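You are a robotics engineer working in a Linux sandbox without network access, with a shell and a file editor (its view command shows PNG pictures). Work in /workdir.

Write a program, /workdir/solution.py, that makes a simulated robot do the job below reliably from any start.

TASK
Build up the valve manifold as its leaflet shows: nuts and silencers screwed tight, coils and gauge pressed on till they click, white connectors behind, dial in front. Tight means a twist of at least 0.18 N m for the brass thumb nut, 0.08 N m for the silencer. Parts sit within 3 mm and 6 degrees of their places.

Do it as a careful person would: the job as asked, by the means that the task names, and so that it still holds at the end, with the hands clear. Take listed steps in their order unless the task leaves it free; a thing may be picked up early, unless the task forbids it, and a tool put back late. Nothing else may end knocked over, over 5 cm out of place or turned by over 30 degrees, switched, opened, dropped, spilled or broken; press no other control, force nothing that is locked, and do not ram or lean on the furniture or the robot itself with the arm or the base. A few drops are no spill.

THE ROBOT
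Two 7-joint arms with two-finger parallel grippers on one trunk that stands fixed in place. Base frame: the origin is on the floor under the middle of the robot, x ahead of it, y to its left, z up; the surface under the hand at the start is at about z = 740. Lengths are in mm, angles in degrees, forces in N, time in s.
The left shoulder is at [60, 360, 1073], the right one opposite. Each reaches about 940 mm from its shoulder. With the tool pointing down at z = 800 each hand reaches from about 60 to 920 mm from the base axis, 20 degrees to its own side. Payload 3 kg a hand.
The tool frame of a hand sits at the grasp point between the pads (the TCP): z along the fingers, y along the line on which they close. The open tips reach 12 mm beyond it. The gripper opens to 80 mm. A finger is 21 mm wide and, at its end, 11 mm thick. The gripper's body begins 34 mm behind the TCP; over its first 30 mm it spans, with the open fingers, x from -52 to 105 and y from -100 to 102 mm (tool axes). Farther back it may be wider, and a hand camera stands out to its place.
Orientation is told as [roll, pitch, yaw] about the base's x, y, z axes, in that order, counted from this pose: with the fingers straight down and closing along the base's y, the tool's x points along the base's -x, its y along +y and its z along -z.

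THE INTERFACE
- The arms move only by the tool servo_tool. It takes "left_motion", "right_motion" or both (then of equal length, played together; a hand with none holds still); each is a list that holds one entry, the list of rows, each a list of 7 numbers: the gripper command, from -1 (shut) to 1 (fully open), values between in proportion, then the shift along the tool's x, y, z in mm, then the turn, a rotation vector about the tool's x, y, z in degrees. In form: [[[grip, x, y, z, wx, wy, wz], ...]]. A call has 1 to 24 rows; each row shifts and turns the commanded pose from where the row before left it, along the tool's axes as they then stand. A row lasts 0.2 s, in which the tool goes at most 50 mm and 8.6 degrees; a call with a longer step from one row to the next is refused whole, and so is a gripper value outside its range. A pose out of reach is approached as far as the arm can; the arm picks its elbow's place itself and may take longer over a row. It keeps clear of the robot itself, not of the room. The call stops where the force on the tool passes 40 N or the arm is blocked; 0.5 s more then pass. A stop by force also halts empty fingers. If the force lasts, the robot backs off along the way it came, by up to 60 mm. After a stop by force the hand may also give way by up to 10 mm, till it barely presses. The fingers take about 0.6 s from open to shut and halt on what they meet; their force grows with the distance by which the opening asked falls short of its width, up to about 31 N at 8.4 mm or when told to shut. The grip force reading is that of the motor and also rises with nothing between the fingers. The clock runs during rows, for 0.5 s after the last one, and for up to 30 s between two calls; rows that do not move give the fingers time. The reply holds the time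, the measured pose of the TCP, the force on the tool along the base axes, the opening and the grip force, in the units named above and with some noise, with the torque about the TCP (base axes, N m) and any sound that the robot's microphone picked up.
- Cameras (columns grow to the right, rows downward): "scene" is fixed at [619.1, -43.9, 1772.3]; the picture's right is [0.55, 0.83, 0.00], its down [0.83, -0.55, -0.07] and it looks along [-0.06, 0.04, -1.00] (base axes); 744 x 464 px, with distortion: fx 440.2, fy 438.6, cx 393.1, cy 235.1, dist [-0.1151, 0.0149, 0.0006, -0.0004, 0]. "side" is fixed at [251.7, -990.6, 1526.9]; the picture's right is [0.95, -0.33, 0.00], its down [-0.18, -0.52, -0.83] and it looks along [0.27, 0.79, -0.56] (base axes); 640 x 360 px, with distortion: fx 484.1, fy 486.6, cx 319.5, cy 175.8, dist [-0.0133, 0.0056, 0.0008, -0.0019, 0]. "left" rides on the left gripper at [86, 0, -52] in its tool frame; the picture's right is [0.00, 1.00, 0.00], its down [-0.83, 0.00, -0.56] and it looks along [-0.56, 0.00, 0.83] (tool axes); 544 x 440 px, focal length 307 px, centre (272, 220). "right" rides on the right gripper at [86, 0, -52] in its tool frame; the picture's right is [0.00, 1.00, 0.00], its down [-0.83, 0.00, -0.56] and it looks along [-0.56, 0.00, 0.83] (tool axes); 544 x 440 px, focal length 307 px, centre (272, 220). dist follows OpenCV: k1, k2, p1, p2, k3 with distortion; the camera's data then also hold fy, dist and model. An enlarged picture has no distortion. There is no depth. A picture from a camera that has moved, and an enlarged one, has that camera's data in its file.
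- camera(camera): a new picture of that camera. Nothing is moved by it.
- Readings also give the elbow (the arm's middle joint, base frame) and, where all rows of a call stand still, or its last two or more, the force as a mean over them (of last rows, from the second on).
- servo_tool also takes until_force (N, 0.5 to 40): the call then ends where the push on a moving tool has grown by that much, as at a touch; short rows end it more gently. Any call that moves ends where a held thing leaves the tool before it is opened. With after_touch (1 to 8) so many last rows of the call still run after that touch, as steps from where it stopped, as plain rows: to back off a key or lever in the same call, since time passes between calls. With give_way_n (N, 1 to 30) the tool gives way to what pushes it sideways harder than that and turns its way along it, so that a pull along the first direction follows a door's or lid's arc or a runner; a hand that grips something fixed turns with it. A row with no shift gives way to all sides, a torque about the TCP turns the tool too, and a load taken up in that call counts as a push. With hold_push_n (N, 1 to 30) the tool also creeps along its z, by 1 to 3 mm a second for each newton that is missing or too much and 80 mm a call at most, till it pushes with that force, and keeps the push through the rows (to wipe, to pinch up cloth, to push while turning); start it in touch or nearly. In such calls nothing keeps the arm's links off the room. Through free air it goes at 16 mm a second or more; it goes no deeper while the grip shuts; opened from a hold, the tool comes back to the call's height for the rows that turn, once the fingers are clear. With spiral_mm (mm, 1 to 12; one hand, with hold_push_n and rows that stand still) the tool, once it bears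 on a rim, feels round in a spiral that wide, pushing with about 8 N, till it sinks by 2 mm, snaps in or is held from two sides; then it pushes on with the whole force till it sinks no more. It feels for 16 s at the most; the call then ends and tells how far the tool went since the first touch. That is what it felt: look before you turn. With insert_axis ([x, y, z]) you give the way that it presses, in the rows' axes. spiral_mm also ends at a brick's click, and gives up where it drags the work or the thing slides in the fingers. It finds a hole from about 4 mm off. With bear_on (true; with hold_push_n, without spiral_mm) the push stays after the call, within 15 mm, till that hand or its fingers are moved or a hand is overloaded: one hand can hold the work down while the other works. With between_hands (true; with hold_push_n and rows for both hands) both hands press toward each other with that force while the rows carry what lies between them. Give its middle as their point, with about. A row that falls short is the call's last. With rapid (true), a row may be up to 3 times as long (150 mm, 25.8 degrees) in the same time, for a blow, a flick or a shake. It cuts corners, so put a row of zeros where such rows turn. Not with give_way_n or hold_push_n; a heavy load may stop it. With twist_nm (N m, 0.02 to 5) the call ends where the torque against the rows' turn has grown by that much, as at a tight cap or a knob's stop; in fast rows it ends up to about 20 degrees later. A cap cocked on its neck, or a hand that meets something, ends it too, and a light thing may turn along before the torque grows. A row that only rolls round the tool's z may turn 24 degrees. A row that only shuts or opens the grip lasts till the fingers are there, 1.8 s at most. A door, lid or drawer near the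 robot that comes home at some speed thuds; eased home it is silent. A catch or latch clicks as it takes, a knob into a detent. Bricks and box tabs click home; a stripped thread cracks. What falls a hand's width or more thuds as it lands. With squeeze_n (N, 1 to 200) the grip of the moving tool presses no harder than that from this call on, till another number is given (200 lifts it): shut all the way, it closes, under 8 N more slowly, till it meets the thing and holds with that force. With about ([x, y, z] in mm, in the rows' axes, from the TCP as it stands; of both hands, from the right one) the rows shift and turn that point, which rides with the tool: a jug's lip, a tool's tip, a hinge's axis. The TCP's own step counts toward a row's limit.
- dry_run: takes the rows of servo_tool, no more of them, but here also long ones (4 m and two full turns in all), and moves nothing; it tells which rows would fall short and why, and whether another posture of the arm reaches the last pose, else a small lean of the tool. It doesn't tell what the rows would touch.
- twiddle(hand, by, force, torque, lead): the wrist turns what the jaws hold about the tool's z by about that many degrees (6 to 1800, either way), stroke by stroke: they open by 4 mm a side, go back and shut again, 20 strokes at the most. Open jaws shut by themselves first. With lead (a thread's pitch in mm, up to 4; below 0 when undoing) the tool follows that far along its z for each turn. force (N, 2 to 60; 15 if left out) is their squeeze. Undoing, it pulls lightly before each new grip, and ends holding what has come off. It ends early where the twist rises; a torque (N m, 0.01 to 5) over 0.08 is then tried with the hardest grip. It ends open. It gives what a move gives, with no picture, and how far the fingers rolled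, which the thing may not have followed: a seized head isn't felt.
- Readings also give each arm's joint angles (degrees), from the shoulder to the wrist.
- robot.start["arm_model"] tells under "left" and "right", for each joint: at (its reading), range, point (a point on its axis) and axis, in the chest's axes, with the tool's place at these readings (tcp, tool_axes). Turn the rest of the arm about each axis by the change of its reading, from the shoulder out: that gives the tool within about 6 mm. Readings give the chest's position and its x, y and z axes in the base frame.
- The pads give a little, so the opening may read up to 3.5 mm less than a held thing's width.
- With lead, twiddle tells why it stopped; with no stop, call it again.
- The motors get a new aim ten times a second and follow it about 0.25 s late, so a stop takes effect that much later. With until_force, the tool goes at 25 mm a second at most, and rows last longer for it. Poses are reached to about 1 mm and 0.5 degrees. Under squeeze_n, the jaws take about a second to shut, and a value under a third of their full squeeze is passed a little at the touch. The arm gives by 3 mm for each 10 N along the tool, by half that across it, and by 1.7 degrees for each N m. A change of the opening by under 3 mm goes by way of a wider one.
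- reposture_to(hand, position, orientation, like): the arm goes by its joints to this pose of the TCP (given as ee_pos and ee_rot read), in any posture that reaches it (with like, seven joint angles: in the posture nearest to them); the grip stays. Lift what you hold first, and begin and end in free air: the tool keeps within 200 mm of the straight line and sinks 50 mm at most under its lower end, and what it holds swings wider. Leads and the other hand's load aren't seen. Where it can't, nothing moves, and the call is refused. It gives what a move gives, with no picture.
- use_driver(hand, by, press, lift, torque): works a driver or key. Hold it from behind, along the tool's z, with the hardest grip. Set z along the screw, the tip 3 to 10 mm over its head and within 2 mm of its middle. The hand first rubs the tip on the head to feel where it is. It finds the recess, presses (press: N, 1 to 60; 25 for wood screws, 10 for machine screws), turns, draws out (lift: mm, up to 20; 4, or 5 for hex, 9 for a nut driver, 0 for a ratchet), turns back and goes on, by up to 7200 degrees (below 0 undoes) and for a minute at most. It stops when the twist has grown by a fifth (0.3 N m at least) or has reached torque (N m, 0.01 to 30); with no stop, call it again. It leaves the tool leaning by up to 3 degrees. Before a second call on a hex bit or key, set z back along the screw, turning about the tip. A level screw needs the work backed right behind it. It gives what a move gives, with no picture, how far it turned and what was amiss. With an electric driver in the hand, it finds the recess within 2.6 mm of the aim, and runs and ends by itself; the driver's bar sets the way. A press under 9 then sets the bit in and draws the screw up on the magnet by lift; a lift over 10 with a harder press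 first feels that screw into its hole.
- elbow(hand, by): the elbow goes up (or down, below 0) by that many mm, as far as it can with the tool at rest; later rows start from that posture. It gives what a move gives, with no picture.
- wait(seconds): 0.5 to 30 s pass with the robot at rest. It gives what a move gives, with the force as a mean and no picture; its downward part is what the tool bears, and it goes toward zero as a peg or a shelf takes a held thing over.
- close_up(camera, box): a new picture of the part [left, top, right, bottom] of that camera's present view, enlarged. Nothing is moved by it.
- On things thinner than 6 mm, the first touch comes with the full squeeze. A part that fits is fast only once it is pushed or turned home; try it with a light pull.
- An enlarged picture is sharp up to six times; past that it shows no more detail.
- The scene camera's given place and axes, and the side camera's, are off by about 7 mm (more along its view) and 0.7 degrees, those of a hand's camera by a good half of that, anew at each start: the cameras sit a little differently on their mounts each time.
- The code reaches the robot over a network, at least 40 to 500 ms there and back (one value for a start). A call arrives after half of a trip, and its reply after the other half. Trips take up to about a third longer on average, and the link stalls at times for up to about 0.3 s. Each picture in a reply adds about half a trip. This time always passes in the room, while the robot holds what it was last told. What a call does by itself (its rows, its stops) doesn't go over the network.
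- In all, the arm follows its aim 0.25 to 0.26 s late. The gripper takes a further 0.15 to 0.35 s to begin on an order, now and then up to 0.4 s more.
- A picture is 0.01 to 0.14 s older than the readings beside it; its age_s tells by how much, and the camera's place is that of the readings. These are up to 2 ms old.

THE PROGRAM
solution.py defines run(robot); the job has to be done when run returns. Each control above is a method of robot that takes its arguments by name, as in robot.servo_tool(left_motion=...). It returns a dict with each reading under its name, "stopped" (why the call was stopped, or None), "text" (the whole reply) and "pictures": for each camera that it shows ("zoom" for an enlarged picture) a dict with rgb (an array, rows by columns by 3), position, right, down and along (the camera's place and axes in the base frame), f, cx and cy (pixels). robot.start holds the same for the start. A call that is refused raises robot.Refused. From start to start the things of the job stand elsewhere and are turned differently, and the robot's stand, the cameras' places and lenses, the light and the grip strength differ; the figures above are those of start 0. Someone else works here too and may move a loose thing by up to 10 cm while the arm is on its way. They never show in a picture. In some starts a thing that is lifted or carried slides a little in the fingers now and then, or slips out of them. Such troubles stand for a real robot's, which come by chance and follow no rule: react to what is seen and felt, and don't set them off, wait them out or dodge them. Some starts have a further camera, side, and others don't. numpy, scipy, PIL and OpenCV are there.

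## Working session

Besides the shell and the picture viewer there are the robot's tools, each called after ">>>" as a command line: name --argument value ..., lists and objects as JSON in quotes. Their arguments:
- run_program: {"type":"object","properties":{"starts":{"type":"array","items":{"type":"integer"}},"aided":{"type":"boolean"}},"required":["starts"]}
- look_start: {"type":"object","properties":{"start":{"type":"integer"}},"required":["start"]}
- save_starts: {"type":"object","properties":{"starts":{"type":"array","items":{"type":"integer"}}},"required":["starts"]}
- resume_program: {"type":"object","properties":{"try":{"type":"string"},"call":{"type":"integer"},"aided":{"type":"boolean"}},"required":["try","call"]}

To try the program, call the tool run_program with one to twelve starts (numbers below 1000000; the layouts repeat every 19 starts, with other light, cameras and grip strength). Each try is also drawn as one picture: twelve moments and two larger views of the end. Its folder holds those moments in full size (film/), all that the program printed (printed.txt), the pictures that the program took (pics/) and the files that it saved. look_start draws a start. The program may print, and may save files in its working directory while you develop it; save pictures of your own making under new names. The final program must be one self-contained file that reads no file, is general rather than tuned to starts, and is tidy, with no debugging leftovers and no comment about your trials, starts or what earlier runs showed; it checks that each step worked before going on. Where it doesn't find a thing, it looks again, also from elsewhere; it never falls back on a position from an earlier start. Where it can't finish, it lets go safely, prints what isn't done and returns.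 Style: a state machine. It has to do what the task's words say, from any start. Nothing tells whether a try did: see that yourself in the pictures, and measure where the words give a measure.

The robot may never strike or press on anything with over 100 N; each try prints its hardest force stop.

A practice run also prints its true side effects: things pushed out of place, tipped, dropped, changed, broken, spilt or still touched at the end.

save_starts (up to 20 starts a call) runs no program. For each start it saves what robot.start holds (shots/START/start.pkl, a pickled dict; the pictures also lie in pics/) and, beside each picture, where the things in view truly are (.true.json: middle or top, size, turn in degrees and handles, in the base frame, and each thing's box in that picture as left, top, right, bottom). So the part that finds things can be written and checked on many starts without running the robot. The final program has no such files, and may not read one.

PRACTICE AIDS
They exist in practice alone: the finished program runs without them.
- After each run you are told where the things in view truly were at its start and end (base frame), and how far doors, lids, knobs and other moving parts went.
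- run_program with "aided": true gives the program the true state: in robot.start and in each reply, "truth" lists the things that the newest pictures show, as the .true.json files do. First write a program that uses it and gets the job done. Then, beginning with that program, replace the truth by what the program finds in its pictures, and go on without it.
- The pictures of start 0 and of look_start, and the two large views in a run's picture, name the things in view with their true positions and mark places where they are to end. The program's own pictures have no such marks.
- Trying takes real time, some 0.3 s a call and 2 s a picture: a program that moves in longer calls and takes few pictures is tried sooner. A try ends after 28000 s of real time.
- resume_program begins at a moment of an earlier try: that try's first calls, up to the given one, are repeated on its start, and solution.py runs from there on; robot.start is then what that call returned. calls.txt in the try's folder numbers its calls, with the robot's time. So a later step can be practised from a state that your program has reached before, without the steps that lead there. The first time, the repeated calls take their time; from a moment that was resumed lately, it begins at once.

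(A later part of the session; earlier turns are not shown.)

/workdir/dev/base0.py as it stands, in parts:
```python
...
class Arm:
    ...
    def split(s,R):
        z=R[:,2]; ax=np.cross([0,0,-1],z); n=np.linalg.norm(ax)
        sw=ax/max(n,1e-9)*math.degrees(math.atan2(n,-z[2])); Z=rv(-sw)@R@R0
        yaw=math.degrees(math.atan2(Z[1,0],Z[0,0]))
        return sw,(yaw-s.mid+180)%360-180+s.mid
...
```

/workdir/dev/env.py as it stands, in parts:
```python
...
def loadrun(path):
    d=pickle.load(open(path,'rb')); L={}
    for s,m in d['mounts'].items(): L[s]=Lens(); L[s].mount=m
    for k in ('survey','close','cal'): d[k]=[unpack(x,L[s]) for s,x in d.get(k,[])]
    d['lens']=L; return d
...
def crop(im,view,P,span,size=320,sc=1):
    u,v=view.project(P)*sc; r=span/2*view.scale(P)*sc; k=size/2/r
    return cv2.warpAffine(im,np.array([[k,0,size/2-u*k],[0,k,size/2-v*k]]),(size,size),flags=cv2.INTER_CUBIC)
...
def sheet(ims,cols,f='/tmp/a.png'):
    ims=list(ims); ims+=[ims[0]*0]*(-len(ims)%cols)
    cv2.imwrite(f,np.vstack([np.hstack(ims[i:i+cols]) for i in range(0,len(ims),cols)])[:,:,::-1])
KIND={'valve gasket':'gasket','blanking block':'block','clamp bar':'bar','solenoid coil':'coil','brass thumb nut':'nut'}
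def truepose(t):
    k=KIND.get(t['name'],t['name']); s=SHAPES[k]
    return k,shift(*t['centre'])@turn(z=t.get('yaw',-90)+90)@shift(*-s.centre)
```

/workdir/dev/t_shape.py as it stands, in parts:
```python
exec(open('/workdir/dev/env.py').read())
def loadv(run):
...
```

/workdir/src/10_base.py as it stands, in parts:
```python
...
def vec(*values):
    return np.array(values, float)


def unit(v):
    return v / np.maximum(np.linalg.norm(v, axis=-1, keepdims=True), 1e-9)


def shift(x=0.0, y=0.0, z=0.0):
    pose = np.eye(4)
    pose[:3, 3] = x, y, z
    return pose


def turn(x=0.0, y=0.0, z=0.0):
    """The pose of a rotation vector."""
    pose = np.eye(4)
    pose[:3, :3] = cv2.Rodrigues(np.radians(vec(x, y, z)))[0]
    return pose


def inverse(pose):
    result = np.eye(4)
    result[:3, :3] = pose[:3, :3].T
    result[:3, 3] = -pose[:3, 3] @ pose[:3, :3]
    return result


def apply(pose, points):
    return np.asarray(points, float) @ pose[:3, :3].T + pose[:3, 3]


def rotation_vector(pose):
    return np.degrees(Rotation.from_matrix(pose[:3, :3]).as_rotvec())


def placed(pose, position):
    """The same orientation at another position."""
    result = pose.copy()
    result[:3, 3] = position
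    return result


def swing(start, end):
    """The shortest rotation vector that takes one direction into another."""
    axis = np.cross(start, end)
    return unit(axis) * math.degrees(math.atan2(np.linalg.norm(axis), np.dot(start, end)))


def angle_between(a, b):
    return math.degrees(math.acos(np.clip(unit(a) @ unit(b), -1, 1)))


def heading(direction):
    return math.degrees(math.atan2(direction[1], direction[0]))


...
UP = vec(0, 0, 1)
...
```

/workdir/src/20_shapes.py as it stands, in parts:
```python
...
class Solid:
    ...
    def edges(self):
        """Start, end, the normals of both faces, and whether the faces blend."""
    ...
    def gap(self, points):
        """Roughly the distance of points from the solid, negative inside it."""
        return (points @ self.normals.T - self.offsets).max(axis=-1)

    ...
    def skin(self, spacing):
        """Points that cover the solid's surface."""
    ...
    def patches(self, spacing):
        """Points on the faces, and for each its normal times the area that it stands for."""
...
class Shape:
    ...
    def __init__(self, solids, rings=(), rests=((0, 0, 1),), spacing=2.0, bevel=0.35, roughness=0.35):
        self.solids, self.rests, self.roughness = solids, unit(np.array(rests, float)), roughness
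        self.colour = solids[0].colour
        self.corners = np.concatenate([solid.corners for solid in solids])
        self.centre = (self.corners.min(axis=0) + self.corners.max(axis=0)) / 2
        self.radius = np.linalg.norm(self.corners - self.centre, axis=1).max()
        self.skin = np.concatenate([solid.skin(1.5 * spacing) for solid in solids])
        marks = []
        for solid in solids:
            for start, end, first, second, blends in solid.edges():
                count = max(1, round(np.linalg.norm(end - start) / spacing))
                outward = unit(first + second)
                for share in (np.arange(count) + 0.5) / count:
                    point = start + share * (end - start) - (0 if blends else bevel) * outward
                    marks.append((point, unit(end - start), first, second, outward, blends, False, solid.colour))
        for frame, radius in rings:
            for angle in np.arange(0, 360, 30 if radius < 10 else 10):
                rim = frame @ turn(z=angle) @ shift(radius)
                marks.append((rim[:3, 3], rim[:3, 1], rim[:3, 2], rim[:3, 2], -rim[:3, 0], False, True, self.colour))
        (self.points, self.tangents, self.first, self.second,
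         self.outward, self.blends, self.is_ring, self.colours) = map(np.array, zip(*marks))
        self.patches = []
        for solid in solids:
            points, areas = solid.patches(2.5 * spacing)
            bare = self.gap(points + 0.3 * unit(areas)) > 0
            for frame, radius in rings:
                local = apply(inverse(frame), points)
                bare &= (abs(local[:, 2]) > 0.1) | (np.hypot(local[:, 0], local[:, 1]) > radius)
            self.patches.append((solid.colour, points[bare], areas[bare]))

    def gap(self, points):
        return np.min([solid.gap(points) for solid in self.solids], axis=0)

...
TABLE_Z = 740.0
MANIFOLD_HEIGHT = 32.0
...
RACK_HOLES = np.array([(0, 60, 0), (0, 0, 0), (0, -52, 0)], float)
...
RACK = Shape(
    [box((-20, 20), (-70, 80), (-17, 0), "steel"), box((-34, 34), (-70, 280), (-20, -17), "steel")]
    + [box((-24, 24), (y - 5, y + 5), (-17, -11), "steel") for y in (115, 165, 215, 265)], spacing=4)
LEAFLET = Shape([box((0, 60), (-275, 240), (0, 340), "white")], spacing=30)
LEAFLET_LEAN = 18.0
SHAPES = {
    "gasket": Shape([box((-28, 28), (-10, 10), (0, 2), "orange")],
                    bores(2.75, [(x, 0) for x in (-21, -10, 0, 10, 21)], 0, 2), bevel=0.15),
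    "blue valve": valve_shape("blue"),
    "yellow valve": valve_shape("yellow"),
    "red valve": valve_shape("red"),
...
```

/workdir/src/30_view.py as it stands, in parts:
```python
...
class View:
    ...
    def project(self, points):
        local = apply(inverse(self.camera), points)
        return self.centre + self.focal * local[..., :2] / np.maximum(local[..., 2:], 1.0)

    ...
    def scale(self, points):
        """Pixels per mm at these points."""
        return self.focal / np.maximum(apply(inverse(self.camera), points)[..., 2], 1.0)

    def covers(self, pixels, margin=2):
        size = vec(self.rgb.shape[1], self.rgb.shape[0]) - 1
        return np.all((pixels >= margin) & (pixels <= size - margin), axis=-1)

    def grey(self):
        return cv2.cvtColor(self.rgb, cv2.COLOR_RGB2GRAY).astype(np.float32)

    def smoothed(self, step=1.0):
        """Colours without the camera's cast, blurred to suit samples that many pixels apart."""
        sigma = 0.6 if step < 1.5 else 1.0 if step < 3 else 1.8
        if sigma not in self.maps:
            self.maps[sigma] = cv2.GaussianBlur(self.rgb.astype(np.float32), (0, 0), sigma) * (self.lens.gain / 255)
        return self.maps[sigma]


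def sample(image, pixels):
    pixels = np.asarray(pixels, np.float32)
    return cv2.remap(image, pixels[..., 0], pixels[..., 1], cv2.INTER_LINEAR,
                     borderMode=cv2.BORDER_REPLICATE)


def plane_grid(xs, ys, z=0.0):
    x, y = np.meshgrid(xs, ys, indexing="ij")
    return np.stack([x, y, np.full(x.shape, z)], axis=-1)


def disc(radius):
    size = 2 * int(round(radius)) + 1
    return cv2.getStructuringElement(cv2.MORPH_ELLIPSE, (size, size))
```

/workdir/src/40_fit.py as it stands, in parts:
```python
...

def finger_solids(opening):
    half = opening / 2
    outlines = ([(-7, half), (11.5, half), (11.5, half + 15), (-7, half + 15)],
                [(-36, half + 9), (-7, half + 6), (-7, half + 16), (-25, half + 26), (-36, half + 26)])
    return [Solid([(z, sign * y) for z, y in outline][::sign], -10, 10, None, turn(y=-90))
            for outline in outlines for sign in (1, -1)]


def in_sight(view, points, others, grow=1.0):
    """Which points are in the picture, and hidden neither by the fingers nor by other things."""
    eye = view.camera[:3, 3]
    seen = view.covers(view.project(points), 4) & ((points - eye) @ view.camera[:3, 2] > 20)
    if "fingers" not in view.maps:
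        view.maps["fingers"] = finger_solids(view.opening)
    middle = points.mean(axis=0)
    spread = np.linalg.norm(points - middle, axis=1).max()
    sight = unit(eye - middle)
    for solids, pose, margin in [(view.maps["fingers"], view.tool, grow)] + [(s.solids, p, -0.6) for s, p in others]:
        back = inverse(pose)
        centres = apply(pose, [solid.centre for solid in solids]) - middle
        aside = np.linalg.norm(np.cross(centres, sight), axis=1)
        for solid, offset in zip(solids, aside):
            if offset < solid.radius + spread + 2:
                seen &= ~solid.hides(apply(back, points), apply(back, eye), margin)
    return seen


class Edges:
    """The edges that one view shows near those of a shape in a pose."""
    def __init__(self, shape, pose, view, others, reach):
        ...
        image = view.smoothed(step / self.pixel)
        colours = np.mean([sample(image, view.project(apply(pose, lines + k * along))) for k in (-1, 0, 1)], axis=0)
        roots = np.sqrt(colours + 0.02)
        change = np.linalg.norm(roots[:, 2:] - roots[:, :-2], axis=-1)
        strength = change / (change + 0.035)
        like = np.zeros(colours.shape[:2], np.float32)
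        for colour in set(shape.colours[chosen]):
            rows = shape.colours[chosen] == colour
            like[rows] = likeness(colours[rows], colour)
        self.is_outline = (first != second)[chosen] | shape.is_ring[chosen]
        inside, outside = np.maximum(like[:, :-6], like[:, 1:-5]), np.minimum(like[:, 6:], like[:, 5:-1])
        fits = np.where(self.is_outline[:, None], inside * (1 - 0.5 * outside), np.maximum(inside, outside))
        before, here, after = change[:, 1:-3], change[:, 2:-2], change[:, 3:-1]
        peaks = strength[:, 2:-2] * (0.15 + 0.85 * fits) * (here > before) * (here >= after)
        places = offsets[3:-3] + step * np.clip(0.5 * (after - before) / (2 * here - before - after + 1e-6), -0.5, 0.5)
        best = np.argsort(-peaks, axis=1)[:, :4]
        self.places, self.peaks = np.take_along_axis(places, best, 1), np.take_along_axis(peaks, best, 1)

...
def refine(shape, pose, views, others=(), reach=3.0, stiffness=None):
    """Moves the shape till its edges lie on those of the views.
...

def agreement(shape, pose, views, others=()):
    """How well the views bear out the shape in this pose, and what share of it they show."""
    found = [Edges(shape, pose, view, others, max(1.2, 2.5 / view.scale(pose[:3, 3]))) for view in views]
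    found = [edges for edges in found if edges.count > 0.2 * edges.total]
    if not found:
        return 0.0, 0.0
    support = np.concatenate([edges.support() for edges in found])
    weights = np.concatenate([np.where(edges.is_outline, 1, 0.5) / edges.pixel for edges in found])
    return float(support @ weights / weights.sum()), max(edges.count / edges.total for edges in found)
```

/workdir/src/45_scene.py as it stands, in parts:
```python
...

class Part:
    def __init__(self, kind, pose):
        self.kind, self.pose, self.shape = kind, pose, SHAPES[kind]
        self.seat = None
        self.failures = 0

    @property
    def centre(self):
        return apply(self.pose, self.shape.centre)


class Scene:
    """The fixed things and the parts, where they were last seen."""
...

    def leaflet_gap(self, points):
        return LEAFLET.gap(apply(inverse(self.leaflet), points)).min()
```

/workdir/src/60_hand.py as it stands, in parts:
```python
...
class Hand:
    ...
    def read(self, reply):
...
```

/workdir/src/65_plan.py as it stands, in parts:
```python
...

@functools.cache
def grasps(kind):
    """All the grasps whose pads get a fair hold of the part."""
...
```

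```bash
cd /workdir; cat > src/32_colour.py <<'E'
HUES = {"orange": (13.3, 6, 0.45), "red": (2.8, 6, 0.5), "yellow": (48, 7, 0.55), "brass": (42, 10, 0.42),
        "green": (131, 25, 0.25), "blue": (218, 12, 0.45)}
GREYS = ("steel", "white", "black")
TABLE_TINT = vec(1.06, 1.01, 0.93)


def ramp(values, low, high):
    return np.clip((values - low) / (high - low), 0, 1)


def likeness(colours, name):
    """From 0 to 1, how much each colour looks like the named one."""
    hue, saturation, value = cv2.split(cv2.cvtColor(np.ascontiguousarray(colours, np.float32), cv2.COLOR_RGB2HSV))
    if name in HUES:
        middle, width, least = HUES[name]
        off = abs((hue - middle + 180) % 360 - 180)
        vivid = ramp(saturation, least - 0.12, least + 0.05) * ramp(value, 0.06, 0.14)
        return vivid * ramp(off, 1.4 * width, 0.7 * width)
    if name == "black":
        return ramp(value, 0.4, 0.26) * ramp(saturation * value, 0.08, 0.04)
    warmth = (colours[..., 0] - colours[..., 2]) / (value + 0.02)
    if name == "white":
        return ramp(value, 0.22, 0.4) * ramp(saturation, 0.22, 0.14) * ramp(warmth, 0.1, 0.05) * ramp(warmth, -0.08, -0.03)
    return ramp(saturation, 0.4, 0.28) * ramp(warmth, 0.07, 0.0)


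def colour_gain(view, manifold):
    """The gains that give the table around the manifold its proper tint."""
    grid = plane_grid(np.r_[-95:-55:4, 50:125:4], np.arange(-250, 250, 4), -MANIFOLD_HEIGHT)
    pixels = view.project(apply(manifold, grid))
    colours = sample(view.rgb.astype(np.float32) + 1, pixels)[view.covers(pixels)]
    return (TABLE_TINT / np.median(colours / colours.mean(axis=1, keepdims=True), axis=0)).astype(np.float32)


E
python - <<'E'
p='/workdir/src/40_fit.py'; s=open(p).read()
s=s.replace('''            like[rows] = likeness(colours[rows], colour)
''','''            like[rows] = np.maximum(likeness(colours[rows], colour), 0.4 * (colour in ("steel", "white")))
''')
s=s.replace('''    if "fingers" not in view.maps:
        view.maps["fingers"] = finger_solids(view.opening)
''','').replace('view.maps["fingers"]','finger_solids(round(view.opening))').replace('def finger_solids','@functools.cache\ndef finger_solids')
a=s.index('def agreement')
s=s[:a]+'''class Fit:
    """A pose of a shape, and how well some views bear it out."""

    def __init__(self, shape, pose, views, others=()):
        found = [Edges(shape, pose, view, others, max(1.2, 2.5 / view.scale(pose[:3, 3]))) for view in views]
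        found = [edges for edges in found if edges.count > 0.2 * edges.total]
        self.pose, self.agreement, self.merit = pose, 0.0, -math.inf
        if found:
            support = np.concatenate([edges.support() for edges in found])
            weights = np.concatenate([np.where(edges.is_outline, 1, 0.5) / edges.pixel for edges in found])
            self.agreement = float(support @ weights / weights.sum())
            self.merit = (self.agreement - 0.15) * math.sqrt(weights.sum()) * (1 + 0.015 * pose[2, 2])


@functools.cache
def lookalikes(shape):
    """The turns that leave a shape's main body about where it was."""
    body, found = shape.solids[0], []
    for rotation in Rotation.create_group("O").as_rotvec(degrees=True):
        change = shift(*body.centre) @ turn(*rotation) @ shift(*-body.centre)
        if body.gap(apply(change, body.corners)).max() < 2.5:
            found.append(change)
    return found


ON_TABLE = vec(0.01, 0.01, 50, 50, 50, 0.01)


def fit(shape, pose, views, others=(), reach=3.0):
    """The best fit near a pose; it tries the shape turned round, and at rest on the table."""
    pose = refine(shape, pose, views, others, reach)
    turned = [pose @ change for change in lookalikes(shape)]
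    turned = [option for option in turned if apply(option, shape.corners)[:, 2].min() > TABLE_Z - 7] or [pose]
    pose = max((Fit(shape, option, views, others) for option in turned), key=lambda option: option.merit).pose
    free = Fit(shape, refine(shape, pose, views, others, 2.0), views, others)
    up = min(shape.rests @ free.pose[:3, :3].T, key=lambda rest: angle_between(rest, UP))
    centre = apply(free.pose, shape.centre)
    sight = centre - views[-1].camera[:3, 3]
    level = shape.resting(turn(*swing(up, UP)) @ free.pose, centre)
    sink = apply(level, shape.centre)[2] - centre[2]
    if angle_between(up, UP) > 9 or not -5 < sink < 12:
        return free
    level = shift(*(sink * sight[:2] / sight[2])) @ level
    resting = Fit(shape, refine(shape, level, views, others, 2.0, ON_TABLE), views, others)
    return resting if resting.agreement > 0.94 * free.agreement or sink > 0.5 else free


'''
open(p,'w').write(s)
p='/workdir/src/20_shapes.py'; s=open(p).read()
s=s.replace('points, areas = solid.patches(2.5 * spacing)','points, areas = solid.patches(patch)')
s=s.replace('''        self.patches = []
''','''        self.patches, patch = [], max(4.5, math.sqrt(np.linalg.norm(solids[0].patches(100)[1], axis=1).sum() / 110))
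''')
open(p,'w').write(s)
E
cat > src/50_find.py <<'E'
# ---------------------------------------------------------------- finding things

RANDOM = np.random.default_rng(0)


def evidence(view, colour, things, width):
    """Positive where the view shows that colour on something new, negative where it shows another."""
    like = likeness(view.smoothed(), colour).astype(np.float32)
    unsure, explained = (np.zeros(like.shape, np.uint8) for _ in range(2))
    bodies = [(finger_solids(round(view.opening)), view.tool)] + [(shape.solids, pose) for shape, pose in things]
    for solids, pose in bodies:
        for solid in solids:
            corners = view.project(apply(pose, solid.corners)).clip(-4000, 4000)
            is_alike = solid.colour in (None, colour) or (colour in GREYS and solid.colour in GREYS[::2])
            cv2.fillConvexPoly(explained if is_alike else unsure, cv2.convexHull(corners.round().astype(np.int32)), 1)
    explained = cv2.dilate(explained, disc(2))
    like[explained > 0] = 0
    if colour in GREYS:
        like -= cv2.morphologyEx(like, cv2.MORPH_OPEN, np.ones((round(2.2 * width),) * 2, np.uint8))
    image = cv2.GaussianBlur(np.maximum(2 * like - 1, np.maximum(0.7 * unsure, 0.95 * explained) - 1), (0, 0), 1.2)
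    image[[0, -1]] = image[:, [0, -1]] = 0
    return image.astype(np.float32)


def hot_spots(scene, views, images, spacing, count):
    """The places over the bench at which most views show the colour."""
    grid = apply(scene.manifold, plane_grid(np.arange(-130, 290, 4), np.arange(-520, 480, 4)))
    images = [cv2.GaussianBlur(np.maximum(image, 0), (0, 0), 4) for image in images]
    layers, heights = [], TABLE_Z + vec(2, 11, 21, 32, 44, 56, 68)
    for height in heights:
        grid[..., 2] = height
        total, seen = 0, 0.3
        for view, image in zip(views, images):
            pixels = view.project(grid)
            total, seen = total + sample(image, pixels), seen + view.covers(pixels)
        in_front = LEAFLET.gap(apply(inverse(scene.leaflet), grid)) > 0
        layers.append(total / seen * in_front * (1 - 0.002 * (height - TABLE_Z)))
    heat, level, found = np.max(layers, axis=0), np.argmax(layers, axis=0), []
    while len(found) < count and heat.max() > 0.12:
        best = np.unravel_index(heat.argmax(), heat.shape)
        found.append(vec(*grid[best][:2], heights[level[best]]))
        heat[np.linalg.norm(grid - grid[best], axis=-1) < spacing] = 0
    return found


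def colour_scores(shape, rotations, centres, views, images):
    """For many poses at once, the area of the shape on which the views show its colours."""
    total = 0
    for view, by_colour in zip(views, images):
        camera = inverse(view.camera)
        to_camera, middles = (camera[:3, :3] @ rotations).astype(np.float32), apply(camera, centres).astype(np.float32)
        sight = -(unit(middles)[:, None] @ to_camera)[:, 0]
        score = 0
        for colour, points, areas in shape.patches:
            local = (points - shape.centre).astype(np.float32) @ to_camera.transpose(0, 2, 1) + middles[:, None]
            pixels = view.centre + view.focal * local[..., :2] / np.maximum(local[..., 2:], 1)
            score += (np.maximum(sight @ areas.T, 0) * sample(by_colour[colour], pixels)).sum(axis=1)
        total += np.where(score > 0, score, 0.5 * score)
    return total / len(views)


def match_colours(shape, spot, views, images):
    """The poses near a spot in which the shape covers most of its colours, with their scores."""
    count, kept, brood = 1500, 8, 40
    rests = Rotation.from_rotvec([swing(rest + 1e-6, UP) for rest in shape.rests], degrees=True)
    choice = np.where(RANDOM.random(count) < 0.4, 0, RANDOM.integers(len(rests), size=count))
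    is_propped = RANDOM.random((count, 1)) < 0.35
    turns = (Rotation.from_euler("z", RANDOM.uniform(0, 360, (count, 1)), degrees=True)
             * Rotation.from_rotvec(RANDOM.normal(0, 0.35, (count, 3)) * is_propped) * rests[choice])
    centres = spot + RANDOM.normal(0, 3 + 0.12 * shape.radius, (count, 3)) - 50 * UP * ~is_propped
    for spread in (1.0, 0.7, 0.5, 0.35, 0.25, 0.15, None):
        rotations = turns.as_matrix()
        lowest = TABLE_Z - (rotations[:, 2] @ (shape.corners - shape.centre).T).min(axis=1)
        centres[:, 2] = np.maximum(centres[:, 2], lowest)
        scores = colour_scores(shape, rotations, centres, views, images)
        scores -= abs(scores) * 0.003 * (centres[:, 2] - lowest)
        best, left = [], scores.copy()
        for _ in range(kept):
            best.append(left.argmax())
            left[(turns * turns[best[-1]].inv()).magnitude() < 0.4 + 0.2 * (spread or 0)] = -np.inf
        if spread is None:
            return [(scores[k], placed(turn(*turns[k].as_rotvec(degrees=True)), centres[k]) @ shift(*-shape.centre))
                    for k in best[:3]]
        parents = np.repeat(best, brood)
        steps = RANDOM.normal(0, spread, (len(parents), 6)) * (np.arange(len(parents)) % brood > 0)[:, None]
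        steps[:, 2:5] *= RANDOM.random((len(parents), 1)) < 0.5
        turns = Rotation.from_rotvec(steps[:, 3:] * 5 / shape.radius) * turns[parents]
        centres = centres[parents] + steps[:, :3] * (3 + 0.06 * shape.radius) * (1, 1, 0.6)


def nearest_views(views, point, count=4):
    """The views that show a point best."""
    showing = [view for view in views if in_sight(view, point[None], ())[0]]
    return sorted(showing, key=lambda view: -view.scale(point) * (1 + view.covers(view.project(point), 40)))[:count]


def find(scene, shape, views, guesses=()):
    """The best fit of a shape to something in the views that the scene doesn't hold yet, or None."""
    things = scene.things()
    width = np.median(np.ptp(shape.corners, axis=0))
    images = {view: {colour: evidence(view, colour, things + [(LEAFLET, scene.leaflet)] * (colour in GREYS), width)
                     for colour in {solid.colour for solid in shape.solids}} for view in views}
    matches = []
    for spot in hot_spots(scene, views, [images[view][shape.colour] for view in views], 14 + shape.radius / 4, 8):
        chosen = nearest_views(views, spot)
        if chosen:
            matches += match_colours(shape, spot, chosen, [images[view] for view in chosen])
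    poses = []
    for _, pose in sorted(matches, key=lambda match: -match[0]):
        if all(overlap(shape, pose, shape, other) < 0.85 for other in poses) and scene.is_free(shape, pose, 0.5):
            poses.append(pose)
    fits = []
    for pose in [*guesses, *poses[:6]]:
        chosen = nearest_views(views, apply(pose, shape.centre))
        if chosen:
            fits.append(fit(shape, pose, chosen, things, 3 + shape.radius / 30))
    fits = [option for option in fits if option.agreement > least_agreement(shape) and scene.is_free(shape, option.pose)]
    return max(fits, key=lambda option: option.agreement, default=None)


def least_agreement(shape):
    return 0.2 if shape.colour in ("steel", "white") else 0.28


def find_leaflet(manifold, views):
    """The pose of the leaflet behind the manifold in which all views agree on its print, or None."""
    grid = plane_grid(np.arange(30, 140, 1.5), np.arange(-200, 150, 1.5))[..., ::-1]
    best = 0.3, None
    for foot in range(170, 320, 2):
        pose = manifold @ shift(foot, 0, -MANIFOLD_HEIGHT) @ turn(y=LEAFLET_LEAN)
        prints = []
        for view in views:
            pixels = view.project(apply(pose, grid))
            flat = cv2.GaussianBlur(sample(view.grey(), pixels), (0, 0), 1.0)
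            prints.append((flat - cv2.GaussianBlur(flat, (0, 0), 6), view.covers(pixels) & (pixels[..., 1] < 335)))
        scores = [np.corrcoef(first[seen & also], second[seen & also])[0, 1]
                  for (first, seen), (second, also) in itertools.combinations(prints, 2) if (seen & also).sum() > 1500]
        if scores and np.mean(scores) > best[0]:
            best = np.mean(scores), pose
    return best[1]


E
python - <<'E'
p='/workdir/src/45_scene.py'; s=open(p).read()
s=s.replace('''class Part:''','''def overlap(shape, pose, other, other_pose, grow=2.0):
    """The share of a shape's skin that lies within another shape grown by that much."""
    if np.linalg.norm(apply(pose, shape.centre) - apply(other_pose, other.centre)) > shape.radius + other.radius:
        return 0.0
    return float(np.mean(other.gap(apply(inverse(other_pose) @ pose, shape.skin[::3])) < grow))


class Part:''')
s=s.replace('''    def leaflet_gap(self, points):''','''    def is_free(self, shape, pose, limit=0.25):
        """Whether a shape in this pose takes room that nothing else has."""
        return all(overlap(shape, pose, other, other_pose, 1.0 if other is shape else -1.5) < limit + 0.3 * (other is shape)
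                   for other, other_pose in self.things() + [(LEAFLET, self.leaflet)])

    def leaflet_gap(self, points):''')
open(p,'w').write(s)
p='/workdir/dev/env.py'; s=open(p).read()
s+='''
def agreement(*a): return (round(Fit(*a).agreement,2),)
'''
open(p,'w').write(s)
E
cat > dev/t_find.py <<'E'
exec(open('/workdir/dev/env.py').read())
WANT={'blue valve':1,'yellow valve':1,'red valve':1,'block':1,'gasket':4,'nut':2,'rack':1,'coil':3,'gauge':1,'silencer':2,'bar':1}
ims=[]
for st in map(int,sys.argv[1:]):
    d=loadrun(f'/workdir/runs/008_start{st}/data.pkl'); F=d['frame']; V=d['survey']
    for L in d['lens'].values(): L.gain=colour_gain([v for v in V if v.lens is L][0],F)
    t0=time.time(); sc=Scene(F); sc.leaflet=find_leaflet(F,V); print(st,'leaflet',(inverse(F)@sc.leaflet)[0,3].round(),round(time.time()-t0,1))
    T=[(KIND.get(t['name'],t['name']),t) for t in d['things']]
    for k,n in WANT.items():
        for i in range(n):
            t0=time.time(); s=RACK if k=='rack' else SHAPES[k]
            g=[sc.rack@shift(*h) for h in RACK_HOLES] if k in('gauge','silencer') and sc.rack is not None else []
            f=find(sc,s,V,g)
            if f is None: print('  MISSING',k); break
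            if k=='rack': sc.rack=f.pose; print('  rack',(inverse(F)@f.pose)[:3,3],rotation_vector(f.pose),round(f.agreement,2),round(time.time()-t0,1)); continue
            p=Part(k,f.pose); sc.parts.append(p)
            t=min((t for kk,t in T if kk==k),key=lambda t:np.linalg.norm(p.centre-t['centre']))
            e=p.centre-t['centre']; print('  ',k[:6],e.round(1),'yaw',round((heading(f.pose[:3,0])-t.get('yaw',-90)-90+180)%360-180),'tilt',round(angle_between(f.pose[:3,2],UP)),t.get('tilt'),round(f.agreement,2),round(time.time()-t0,1),'s','<<<' if np.linalg.norm(e)>3 else '')
E
(python dev/t_find.py 1 > /tmp/o1 2>&1 & python dev/t_find.py 5 > /tmp/o2 2>&1; wait); cat /tmp/o1 /tmp/o2
```

```text
1 leaflet 220.0 2.3
  MISSING blue valve
   yellow [ 16.  525.3   0.3] yaw -90 tilt 13 0 0.35 2.6 s <<<
   red va [-181.3  519.3   15.5] yaw 136 tilt 67 0 0.42 1.4 s <<<
   block [-0.4  0.3  0. ] yaw 179 tilt 0 0 0.52 3.4 s 
   gasket [ 0.   0.3 -0. ] yaw -180 tilt 0 0 0.74 3.5 s 
   gasket [-0.1  0.3  0. ] yaw -180 tilt 0 0 0.67 3.0 s 
   gasket [-0.7  0.4 -0. ] yaw 180 tilt 0 0 0.71 3.1 s 
   gasket [-0.5  0.2 -0.2] yaw 0 tilt 1 0 0.64 2.7 s 
   nut [43.1 51.2  4.5] yaw 12 tilt 118 0 0.32 1.8 s <<<
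   nut [227.  142.9  -2.2] yaw -4 tilt 41 0 0.57 1.9 s <<<
  MISSING rack
  MISSING coil
  MISSING gauge
  MISSING silencer
  MISSING bar
5 leaflet 236.0 2.3
  MISSING blue valve
   yellow [132.  409.3 -13.6] yaw 95 tilt 84 0 0.37 2.3 s <<<
   red va [-175.1  543.   -11. ] yaw -150 tilt 90 0 0.36 1.5 s <<<
   block [-0.3 -0.4 -0. ] yaw 0 tilt 0 0 0.47 1.9 s 
   gasket [-1.2  0.4  0. ] yaw 0 tilt 0 0 0.69 2.4 s 
   gasket [-0.8  0.3  0.1] yaw 1 tilt 9 10 0.59 4.2 s 
   gasket [-0.3  0.3  0.2] yaw 178 tilt 15 16 0.59 4.0 s 
   gasket [-0.9  0.  -0.9] yaw -1 tilt 11 13 0.48 4.0 s 
   nut [-0.8  0.4  0.5] yaw -113 tilt 0 0 0.66 0.6 s 
  MISSING nut
  MISSING rack
  MISSING coil
  MISSING gauge
  MISSING silencer
  MISSING bar
```

```bash
cd /workdir; cat > /tmp/t.py <<'E'
exec(open('/workdir/dev/env.py').read())
d=loadrun(f'/workdir/runs/008_start1/data.pkl'); F=d['frame']; V=d['survey']
for L in d['lens'].values(): L.gain=colour_gain([v for v in V if v.lens is L][0],F)
sc=Scene(F); sc.leaflet=F@shift(220,0,-32)@turn(y=18); print(F[:3,3])
shape=SHAPES['blue valve']
images = {view: {colour: evidence(view, colour, sc.things(), 30) for colour in {solid.colour for solid in shape.solids}} for view in V}
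S=hot_spots(sc,V,[images[v]['blue'] for v in V],22,8); print(S)
for s in S[:2]:
    ch=nearest_views(V,s); print(len(ch))
    for a,p in match_colours(shape,s,ch,[images[v] for v in ch]): print(round(a),apply(p,shape.centre),rotation_vector(p),sc.is_free(shape,p,.5))
sheet([((np.repeat(images[v]['blue'][::-1,::-1,None],3,2)+1)*127).astype('u1') for v in V[:4]],4)
E
python /tmp/t.py
```

```text
[609.76   2.06 772.17]
[array([ 636.24, -517.91,  761.  ]), array([ 636.21, -489.91,  796.  ]), array([ 528.21, -494.01,  742.  ]), array([ 528.24, -518.01,  742.  ]), array([ 528.19, -470.01,  772.  ]), array([ 616.2 , -477.93,  808.  ]), array([ 616.22, -501.93,  808.  ]), array([ 532.17, -446.01,  808.  ])]
0Traceback (most recent call last):
  File "/tmp/t.py", line 10, in <module>
    for a,p in match_colours(shape,s,ch,[images[v] for v in ch]): print(round(a),apply(p,shape.centre),rotation_vector(p),sc.is_free(shape,p,.5))
               ~~~~~~~~~~~~~^^^^^^^^^^^^^^^^^^^^^^^^^^^^^^^^^^^^
  File "/workdir/src/50_find.py", line 75, in match_colours
    scores = colour_scores(shape, rotations, centres, views, images)
  File "/workdir/src/50_find.py", line 59, in colour_scores
    return total / len(views)
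           ~~~~~~^~~~~~~~~~~~
ZeroDivisionError: division by zero
```

```bash
cd /workdir; python - <<'E'
p='/workdir/src/50_find.py'; s=open(p).read()
s=s.replace('''            total, seen = total + sample(image, pixels), seen + view.covers(pixels)''','''            covered = view.covers(pixels)
            total, seen = total + covered * sample(image, pixels), seen + covered''')
s=s.replace('''    if colour in GREYS:
        like -= cv2.morphologyEx(like, cv2.MORPH_OPEN, np.ones((round(2.2 * width),) * 2, np.uint8))
''','''    too_wide = round((2.2 if colour in GREYS else 2.7) * width)
    like -= cv2.morphologyEx(like, cv2.MORPH_OPEN, np.ones((too_wide, too_wide), np.uint8))
''')
s=s.replace("total, seen = 0, 0.3","total, seen = 0, 0.5").replace("14 + shape.radius / 4, 8)","14 + shape.radius / 4, 10)")
open(p,'w').write(s)
E
(python dev/t_find.py 1 > /tmp/o1 2>&1 & python dev/t_find.py 5 > /tmp/o2 2>&1; wait); cat /tmp/o1 /tmp/o2
```

```text
1 leaflet 220.0 1.8
   blue v [-149.  -234.8  -11. ] yaw -149 tilt 90 0 0.38 2.7 s <<<
   yellow [ 30.6 532.2 -10.6] yaw 84 tilt 83 0 0.41 3.9 s <<<
   red va [-169.9  526.2  -14.3] yaw 178 tilt 104 0 0.36 2.5 s <<<
   block [-0.4  0.3  0. ] yaw 179 tilt 0 0 0.52 3.2 s 
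   gasket [ 0.   0.3 -0. ] yaw -180 tilt 0 0 0.74 4.4 s 
   gasket [-0.1  0.3  0. ] yaw -180 tilt 0 0 0.67 3.8 s 
   gasket [-0.5  0.2 -0.2] yaw 0 tilt 1 0 0.64 4.2 s 
   gasket [-0.7  0.4 -0. ] yaw 180 tilt 0 0 0.71 3.8 s 
  MISSING nut
  rack [169.91 -46.79 -12.22] [ 0.08 -0.04 -0.05] 0.42 11.1
   coil [-1.1  0.1 -0. ] yaw -1 tilt 0 0 0.59 4.2 s 
   coil [-1.4 -0.4 -0. ] yaw 0 tilt 0 0 0.61 3.8 s 
   coil [-3.3 -1.2  3.4] yaw -1 tilt 68 0 0.52 3.6 s <<<
   gauge [-0.3  5.3 -5.3] yaw 0 tilt 1 None 0.51 5.3 s <<<
   silenc [-0.5  0.5 -0.4] yaw 0 tilt 1 0 0.47 3.3 s 
   silenc [  83.1 -390.9   -3.2] yaw -90 tilt 49 44 0.26 3.5 s <<<
   bar [-0.3  0.6  0. ] yaw 180 tilt 0 0 0.56 5.9 s 
5 leaflet 236.0 1.7
   blue v [-166.4 -223.6  -11. ] yaw -170 tilt 90 0 0.39 2.6 s <<<
   yellow [ 17.7 505.2  -7.9] yaw 170 tilt 148 0 0.32 2.9 s <<<
   red va [-176.   595.7    6.1] yaw -33 tilt 103 0 0.47 2.3 s <<<
   block [-0.3 -0.4 -0. ] yaw 0 tilt 0 0 0.47 3.8 s 
   gasket [-1.2  0.3  0. ] yaw 0 tilt 0 0 0.69 4.4 s 
   gasket [-0.8  0.3  0.1] yaw 1 tilt 9 10 0.59 4.5 s 
   gasket [-0.3  0.3  0.2] yaw 178 tilt 15 16 0.59 4.6 s 
   gasket [-0.9  0.  -0.8] yaw -1 tilt 11 13 0.48 4.0 s 
   nut [-0.  -0.8 -0.5] yaw 18 tilt 0 3 0.67 2.6 s 
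   nut [ 62.1 210.8   4. ] yaw 74 tilt 40 0 0.51 2.9 s <<<
  rack [170.02 -46.17 -12.6 ] [ 0.08 -0.02 -0.05] 0.36 11.1
   coil [-106.4  -67.7    3.4] yaw 158 tilt 85 0 0.51 2.9 s <<<
   coil [-0.4  0.   0. ] yaw 1 tilt 0 0 0.59 3.7 s 
   coil [ 0.1 -2.5  1.1] yaw -2 tilt 172 0 0.64 3.2 s 
   gauge [ 0.1  4.5 -5.9] yaw 1 tilt 2 None 0.45 4.2 s <<<
   silenc [ 0.1 -0.2 -0.1] yaw 0 tilt 0 0 0.44 3.9 s 
   silenc [ 83.6 442.2  -7.2] yaw -17 tilt 49 0 0.3 4.7 s <<<
   bar [-1.   0.5 -0. ] yaw 180 tilt 0 0 0.55 4.4 s 
```

```bash
cd /workdir; cat > /tmp/t.py <<'E'
exec(open('/workdir/dev/env.py').read())
d=loadrun(f'/workdir/runs/008_start1/data.pkl'); F=d['frame']; V=d['survey']
for L in d['lens'].values(): L.gain=colour_gain([v for v in V if v.lens is L][0],F)
sc=Scene(F); sc.leaflet=F@shift(220,0,-32)@turn(y=18); print(F[:3,3])
ims=[]
for k in ('red valve','nut'):
  shape=SHAPES[k]
  images = {view: {colour: evidence(view, colour, sc.things(), 25) for colour in {solid.colour for solid in shape.solids}} for view in V}
  S=hot_spots(sc,V,[images[v][shape.colour] for v in V],22,10)
  for s in S[:10]:
    ch=nearest_views(V,s); print(s,len(ch),end=' ')
    if ch:
      a,p=match_colours(shape,s,ch,[images[v] for v in ch])[0]; f=fit(shape,p,ch,sc.things()); print(round(a),apply(p,shape.centre),rotation_vector(p).round(),sc.is_free(shape,p,.5),round(f.agreement,2),f.pose[:3,3])
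  ims+=[((np.repeat(images[v][shape.colour][::-1,::-1,None],3,2)+1)*127).astype('u1') for v in V[::2]]
sheet(ims,4)
E
python /tmp/t.py
```

```text
[609.76   2.06 772.17]
[ 763.91 -165.8   761.  ] 4 297 [ 773.77 -156.56  761.35] [-82.  13.  17.] True 0.26 [ 776.9  -173.48  756.2 ]
[615.44 354.07 742.  ] 2 598 [596.78 359.8  755.01] [-96.  -4. -12.] True 0.34 [596.46 342.51 746.9 ]
[587.44 350.04 742.  ] 1 798 [598.71 352.32 770.72] [-23.  91.  73.] True 0.36 [587.6  336.56 764.32]
[807.4  398.24 751.  ] 3 485 [801.55 410.77 770.46] [ 38.  21. 113.] True 0.31 [788.48 410.75 754.33]
[603.37 426.06 742.  ] 1 736 [593.39 422.27 771.89] [-74.  34.  45.] True 0.27 [597.02 404.71 763.72]
[795.37 430.23 742.  ] 2 534 [806.37 417.03 761.25] [  0.  -0. -59.] True 0.22 [796.49 410.18 750.  ]
[787.41 386.23 772.  ] 3 463 [799.16 407.72 776.65] [ 80.  26. 149.] True 0.35 [776.   401.61 773.33]
[587.36 442.04 742.  ] 1 720 [599.9  434.52 750.33] [ 25. 114. 114.] True 0.16 [590.59 414.79 750.  ]
[607.46 330.06 772.  ] 2 508 [595.09 352.34 762.99] [ -5.   2. 174.] True 0.31 [594.84 340.33 752.62]
[583.38 414.04 772.  ] 1 725 [593.98 417.49 779.72] [-51. -20. -73.] True 0.35 [593.53 420.5  775.99]
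[799.45 342.24 742.  ] 4 426 [794.14 339.27 750.82] [ 23. -36.  10.] True 0.33 [800.44 344.58 739.69]
[ 759.95 -209.8   761.  ] 4 392 [ 761.63 -212.33  753.82] [ -2. -24. -24.] True 0.26 [ 765.05 -209.35  747.05]
[795.47 318.23 742.  ] 4 425 [792.72 338.75 750.74] [  42.   16. -120.] True 0.32 [799.72 344.96 739.07]
[ 783.95 -209.78  761.  ] 4 392 [ 762.19 -212.81  752.72] [-12. -21.  18.] True 0.27 [ 765.04 -209.41  746.8 ]
[691.37 434.14 742.  ] 2 423 [688.96 428.83 751.28] [ 14. -52.  81.] True 0.26 [691.64 432.85 740.93]
[707.38 418.15 742.  ] 2 420 [694.24 414.76 750.24] [  27.   13. -113.] True 0.22 [692.94 413.33 753.82]
[775.48 306.22 772.  ] 4 383 [790.11 320.64 750.48] [ 33.  -4. -65.] True 0.19 [789.87 316.94 756.02]
[675.38 414.12 772.  ] 2 423 [687.49 426.44 750.15] [  4. -29. 111.] True 0.22 [687.75 426.64 746.03]
[687.4  394.14 784.  ] 2 353 [690.1  400.01 777.3 ] [-100.  -93.  -71.] True 0.2 [688.98 395.72 773.56]
[575.58 202.03 742.  ] 2 346 [568.94 197.77 749.61] [ -14.  -22. -164.] True 0.64 [569.71 199.34 740.  ]
```

View /tmp/a.png

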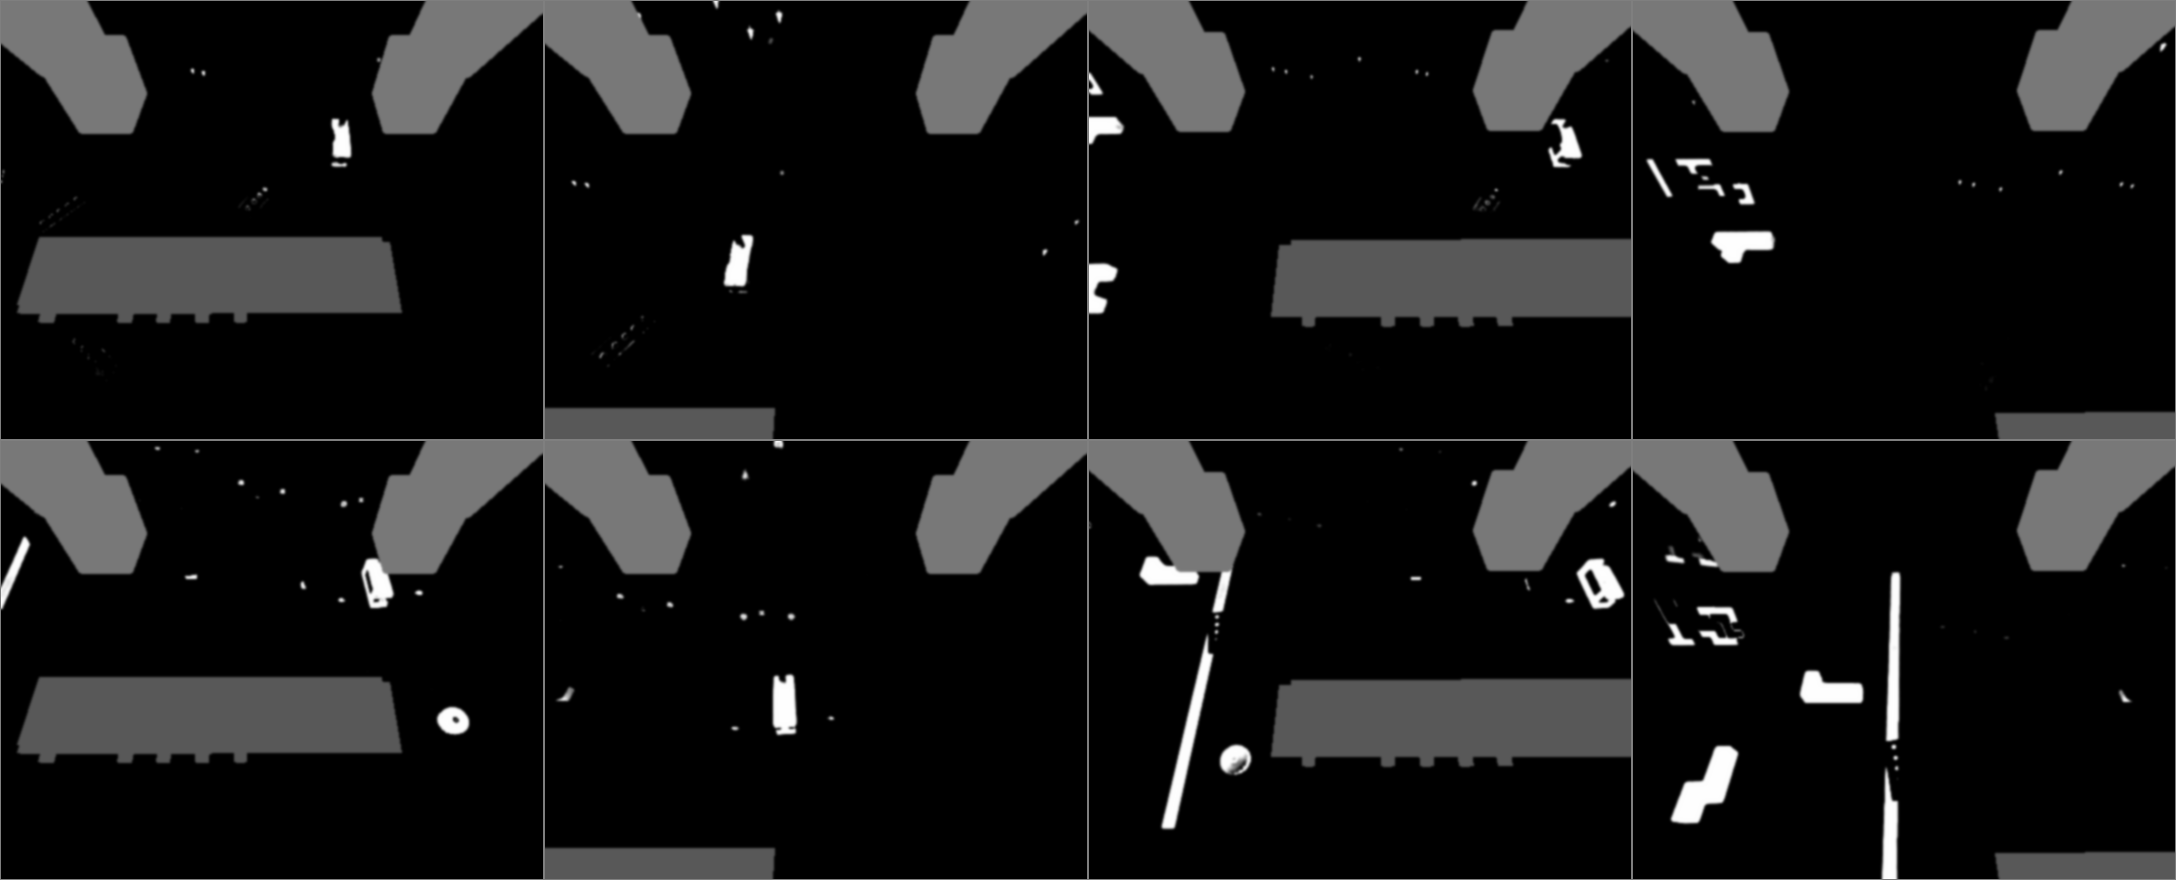

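```bash
cd /workdir; cat > /tmp/t.py <<'E'
exec(open('/workdir/dev/env.py').read())
d=loadrun(f'/workdir/runs/008_start1/data.pkl'); F=d['frame']; V=d['survey']
for L in d['lens'].values(): L.gain=colour_gain([v for v in V if v.lens is L][0],F)
sc=Scene(F); sc.leaflet=F@shift(220,0,-32)@turn(y=18)
shape=SHAPES['red valve']
images = {view: {colour: evidence(view, colour, sc.things(), 25) for colour in {solid.colour for solid in shape.solids}} for view in V}
k,P=truepose([t for t in d['things'] if t['name']=='red valve'][0]); c=apply(P,shape.centre)
for v in nearest_views(V,c): print(colour_scores(shape,P[None,:3,:3],c[None],[v],[images[v]]))
for col,p,a in shape.patches: print(col,len(p),np.linalg.norm(a,axis=1).sum(),a.sum(0))
print(Fit(shape,P,nearest_views(V,c)).agreement, fit(shape,P,nearest_views(V,c)).pose, P)
E
python /tmp/t.py
```

```text
[293.83]
[327.07]
[-36.62]
[248.24]
red 112 5794.666666666665 [  0.     0.   -93.33]
steel 48 507.66262410207685 [ 0. -0. 48.]
0.3946068245124313 [[   1.      0.04   -0.    774.25]
 [  -0.04    1.     -0.   -164.76]
 [   0.      0.      1.    739.98]
 [   0.      0.      0.      1.  ]] [[   1.      0.03    0.    775.  ]
 [  -0.03    1.      0.   -165.  ]
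 [   0.      0.      1.    739.75]
 [   0.      0.      0.      1.  ]]
```

```bash
cd /workdir; cat >> /tmp/t.py <<'E'
ims=[]
for v in nearest_views(V,c):
    im=cv2.resize(v.rgb,None,fx=5,fy=5,interpolation=cv2.INTER_CUBIC)
    for col,p,a in shape.patches:
        s=apply(inverse(P),v.camera[:3,3]); w=a@unit(s-shape.centre); px=v.project(apply(P,p)); e=sample(images[v][col],px[None])[0]
        print(col,round(np.maximum(w,0).sum()),round((np.maximum(w,0)*e).sum()),end=' | ')
        for (x,y),ww,ee in zip((px+.5)*5,w,e):
            if ww>0: cv2.circle(im,(int(x),int(y)),2,(0,255,0) if ee>0 else (255,0,255),-1)
    ims.append(crop(im,v,c,90,400,5)[::-1,::-1])
sheet(ims,4)
E
python /tmp/t.py | tail -1
```

```text
red 1435 384 | steel 113 -90 | red 1413 426 | steel 117 -99 | red 1636 17 | steel 144 -90 | red 1373 354 | steel 132 -106 | 
```

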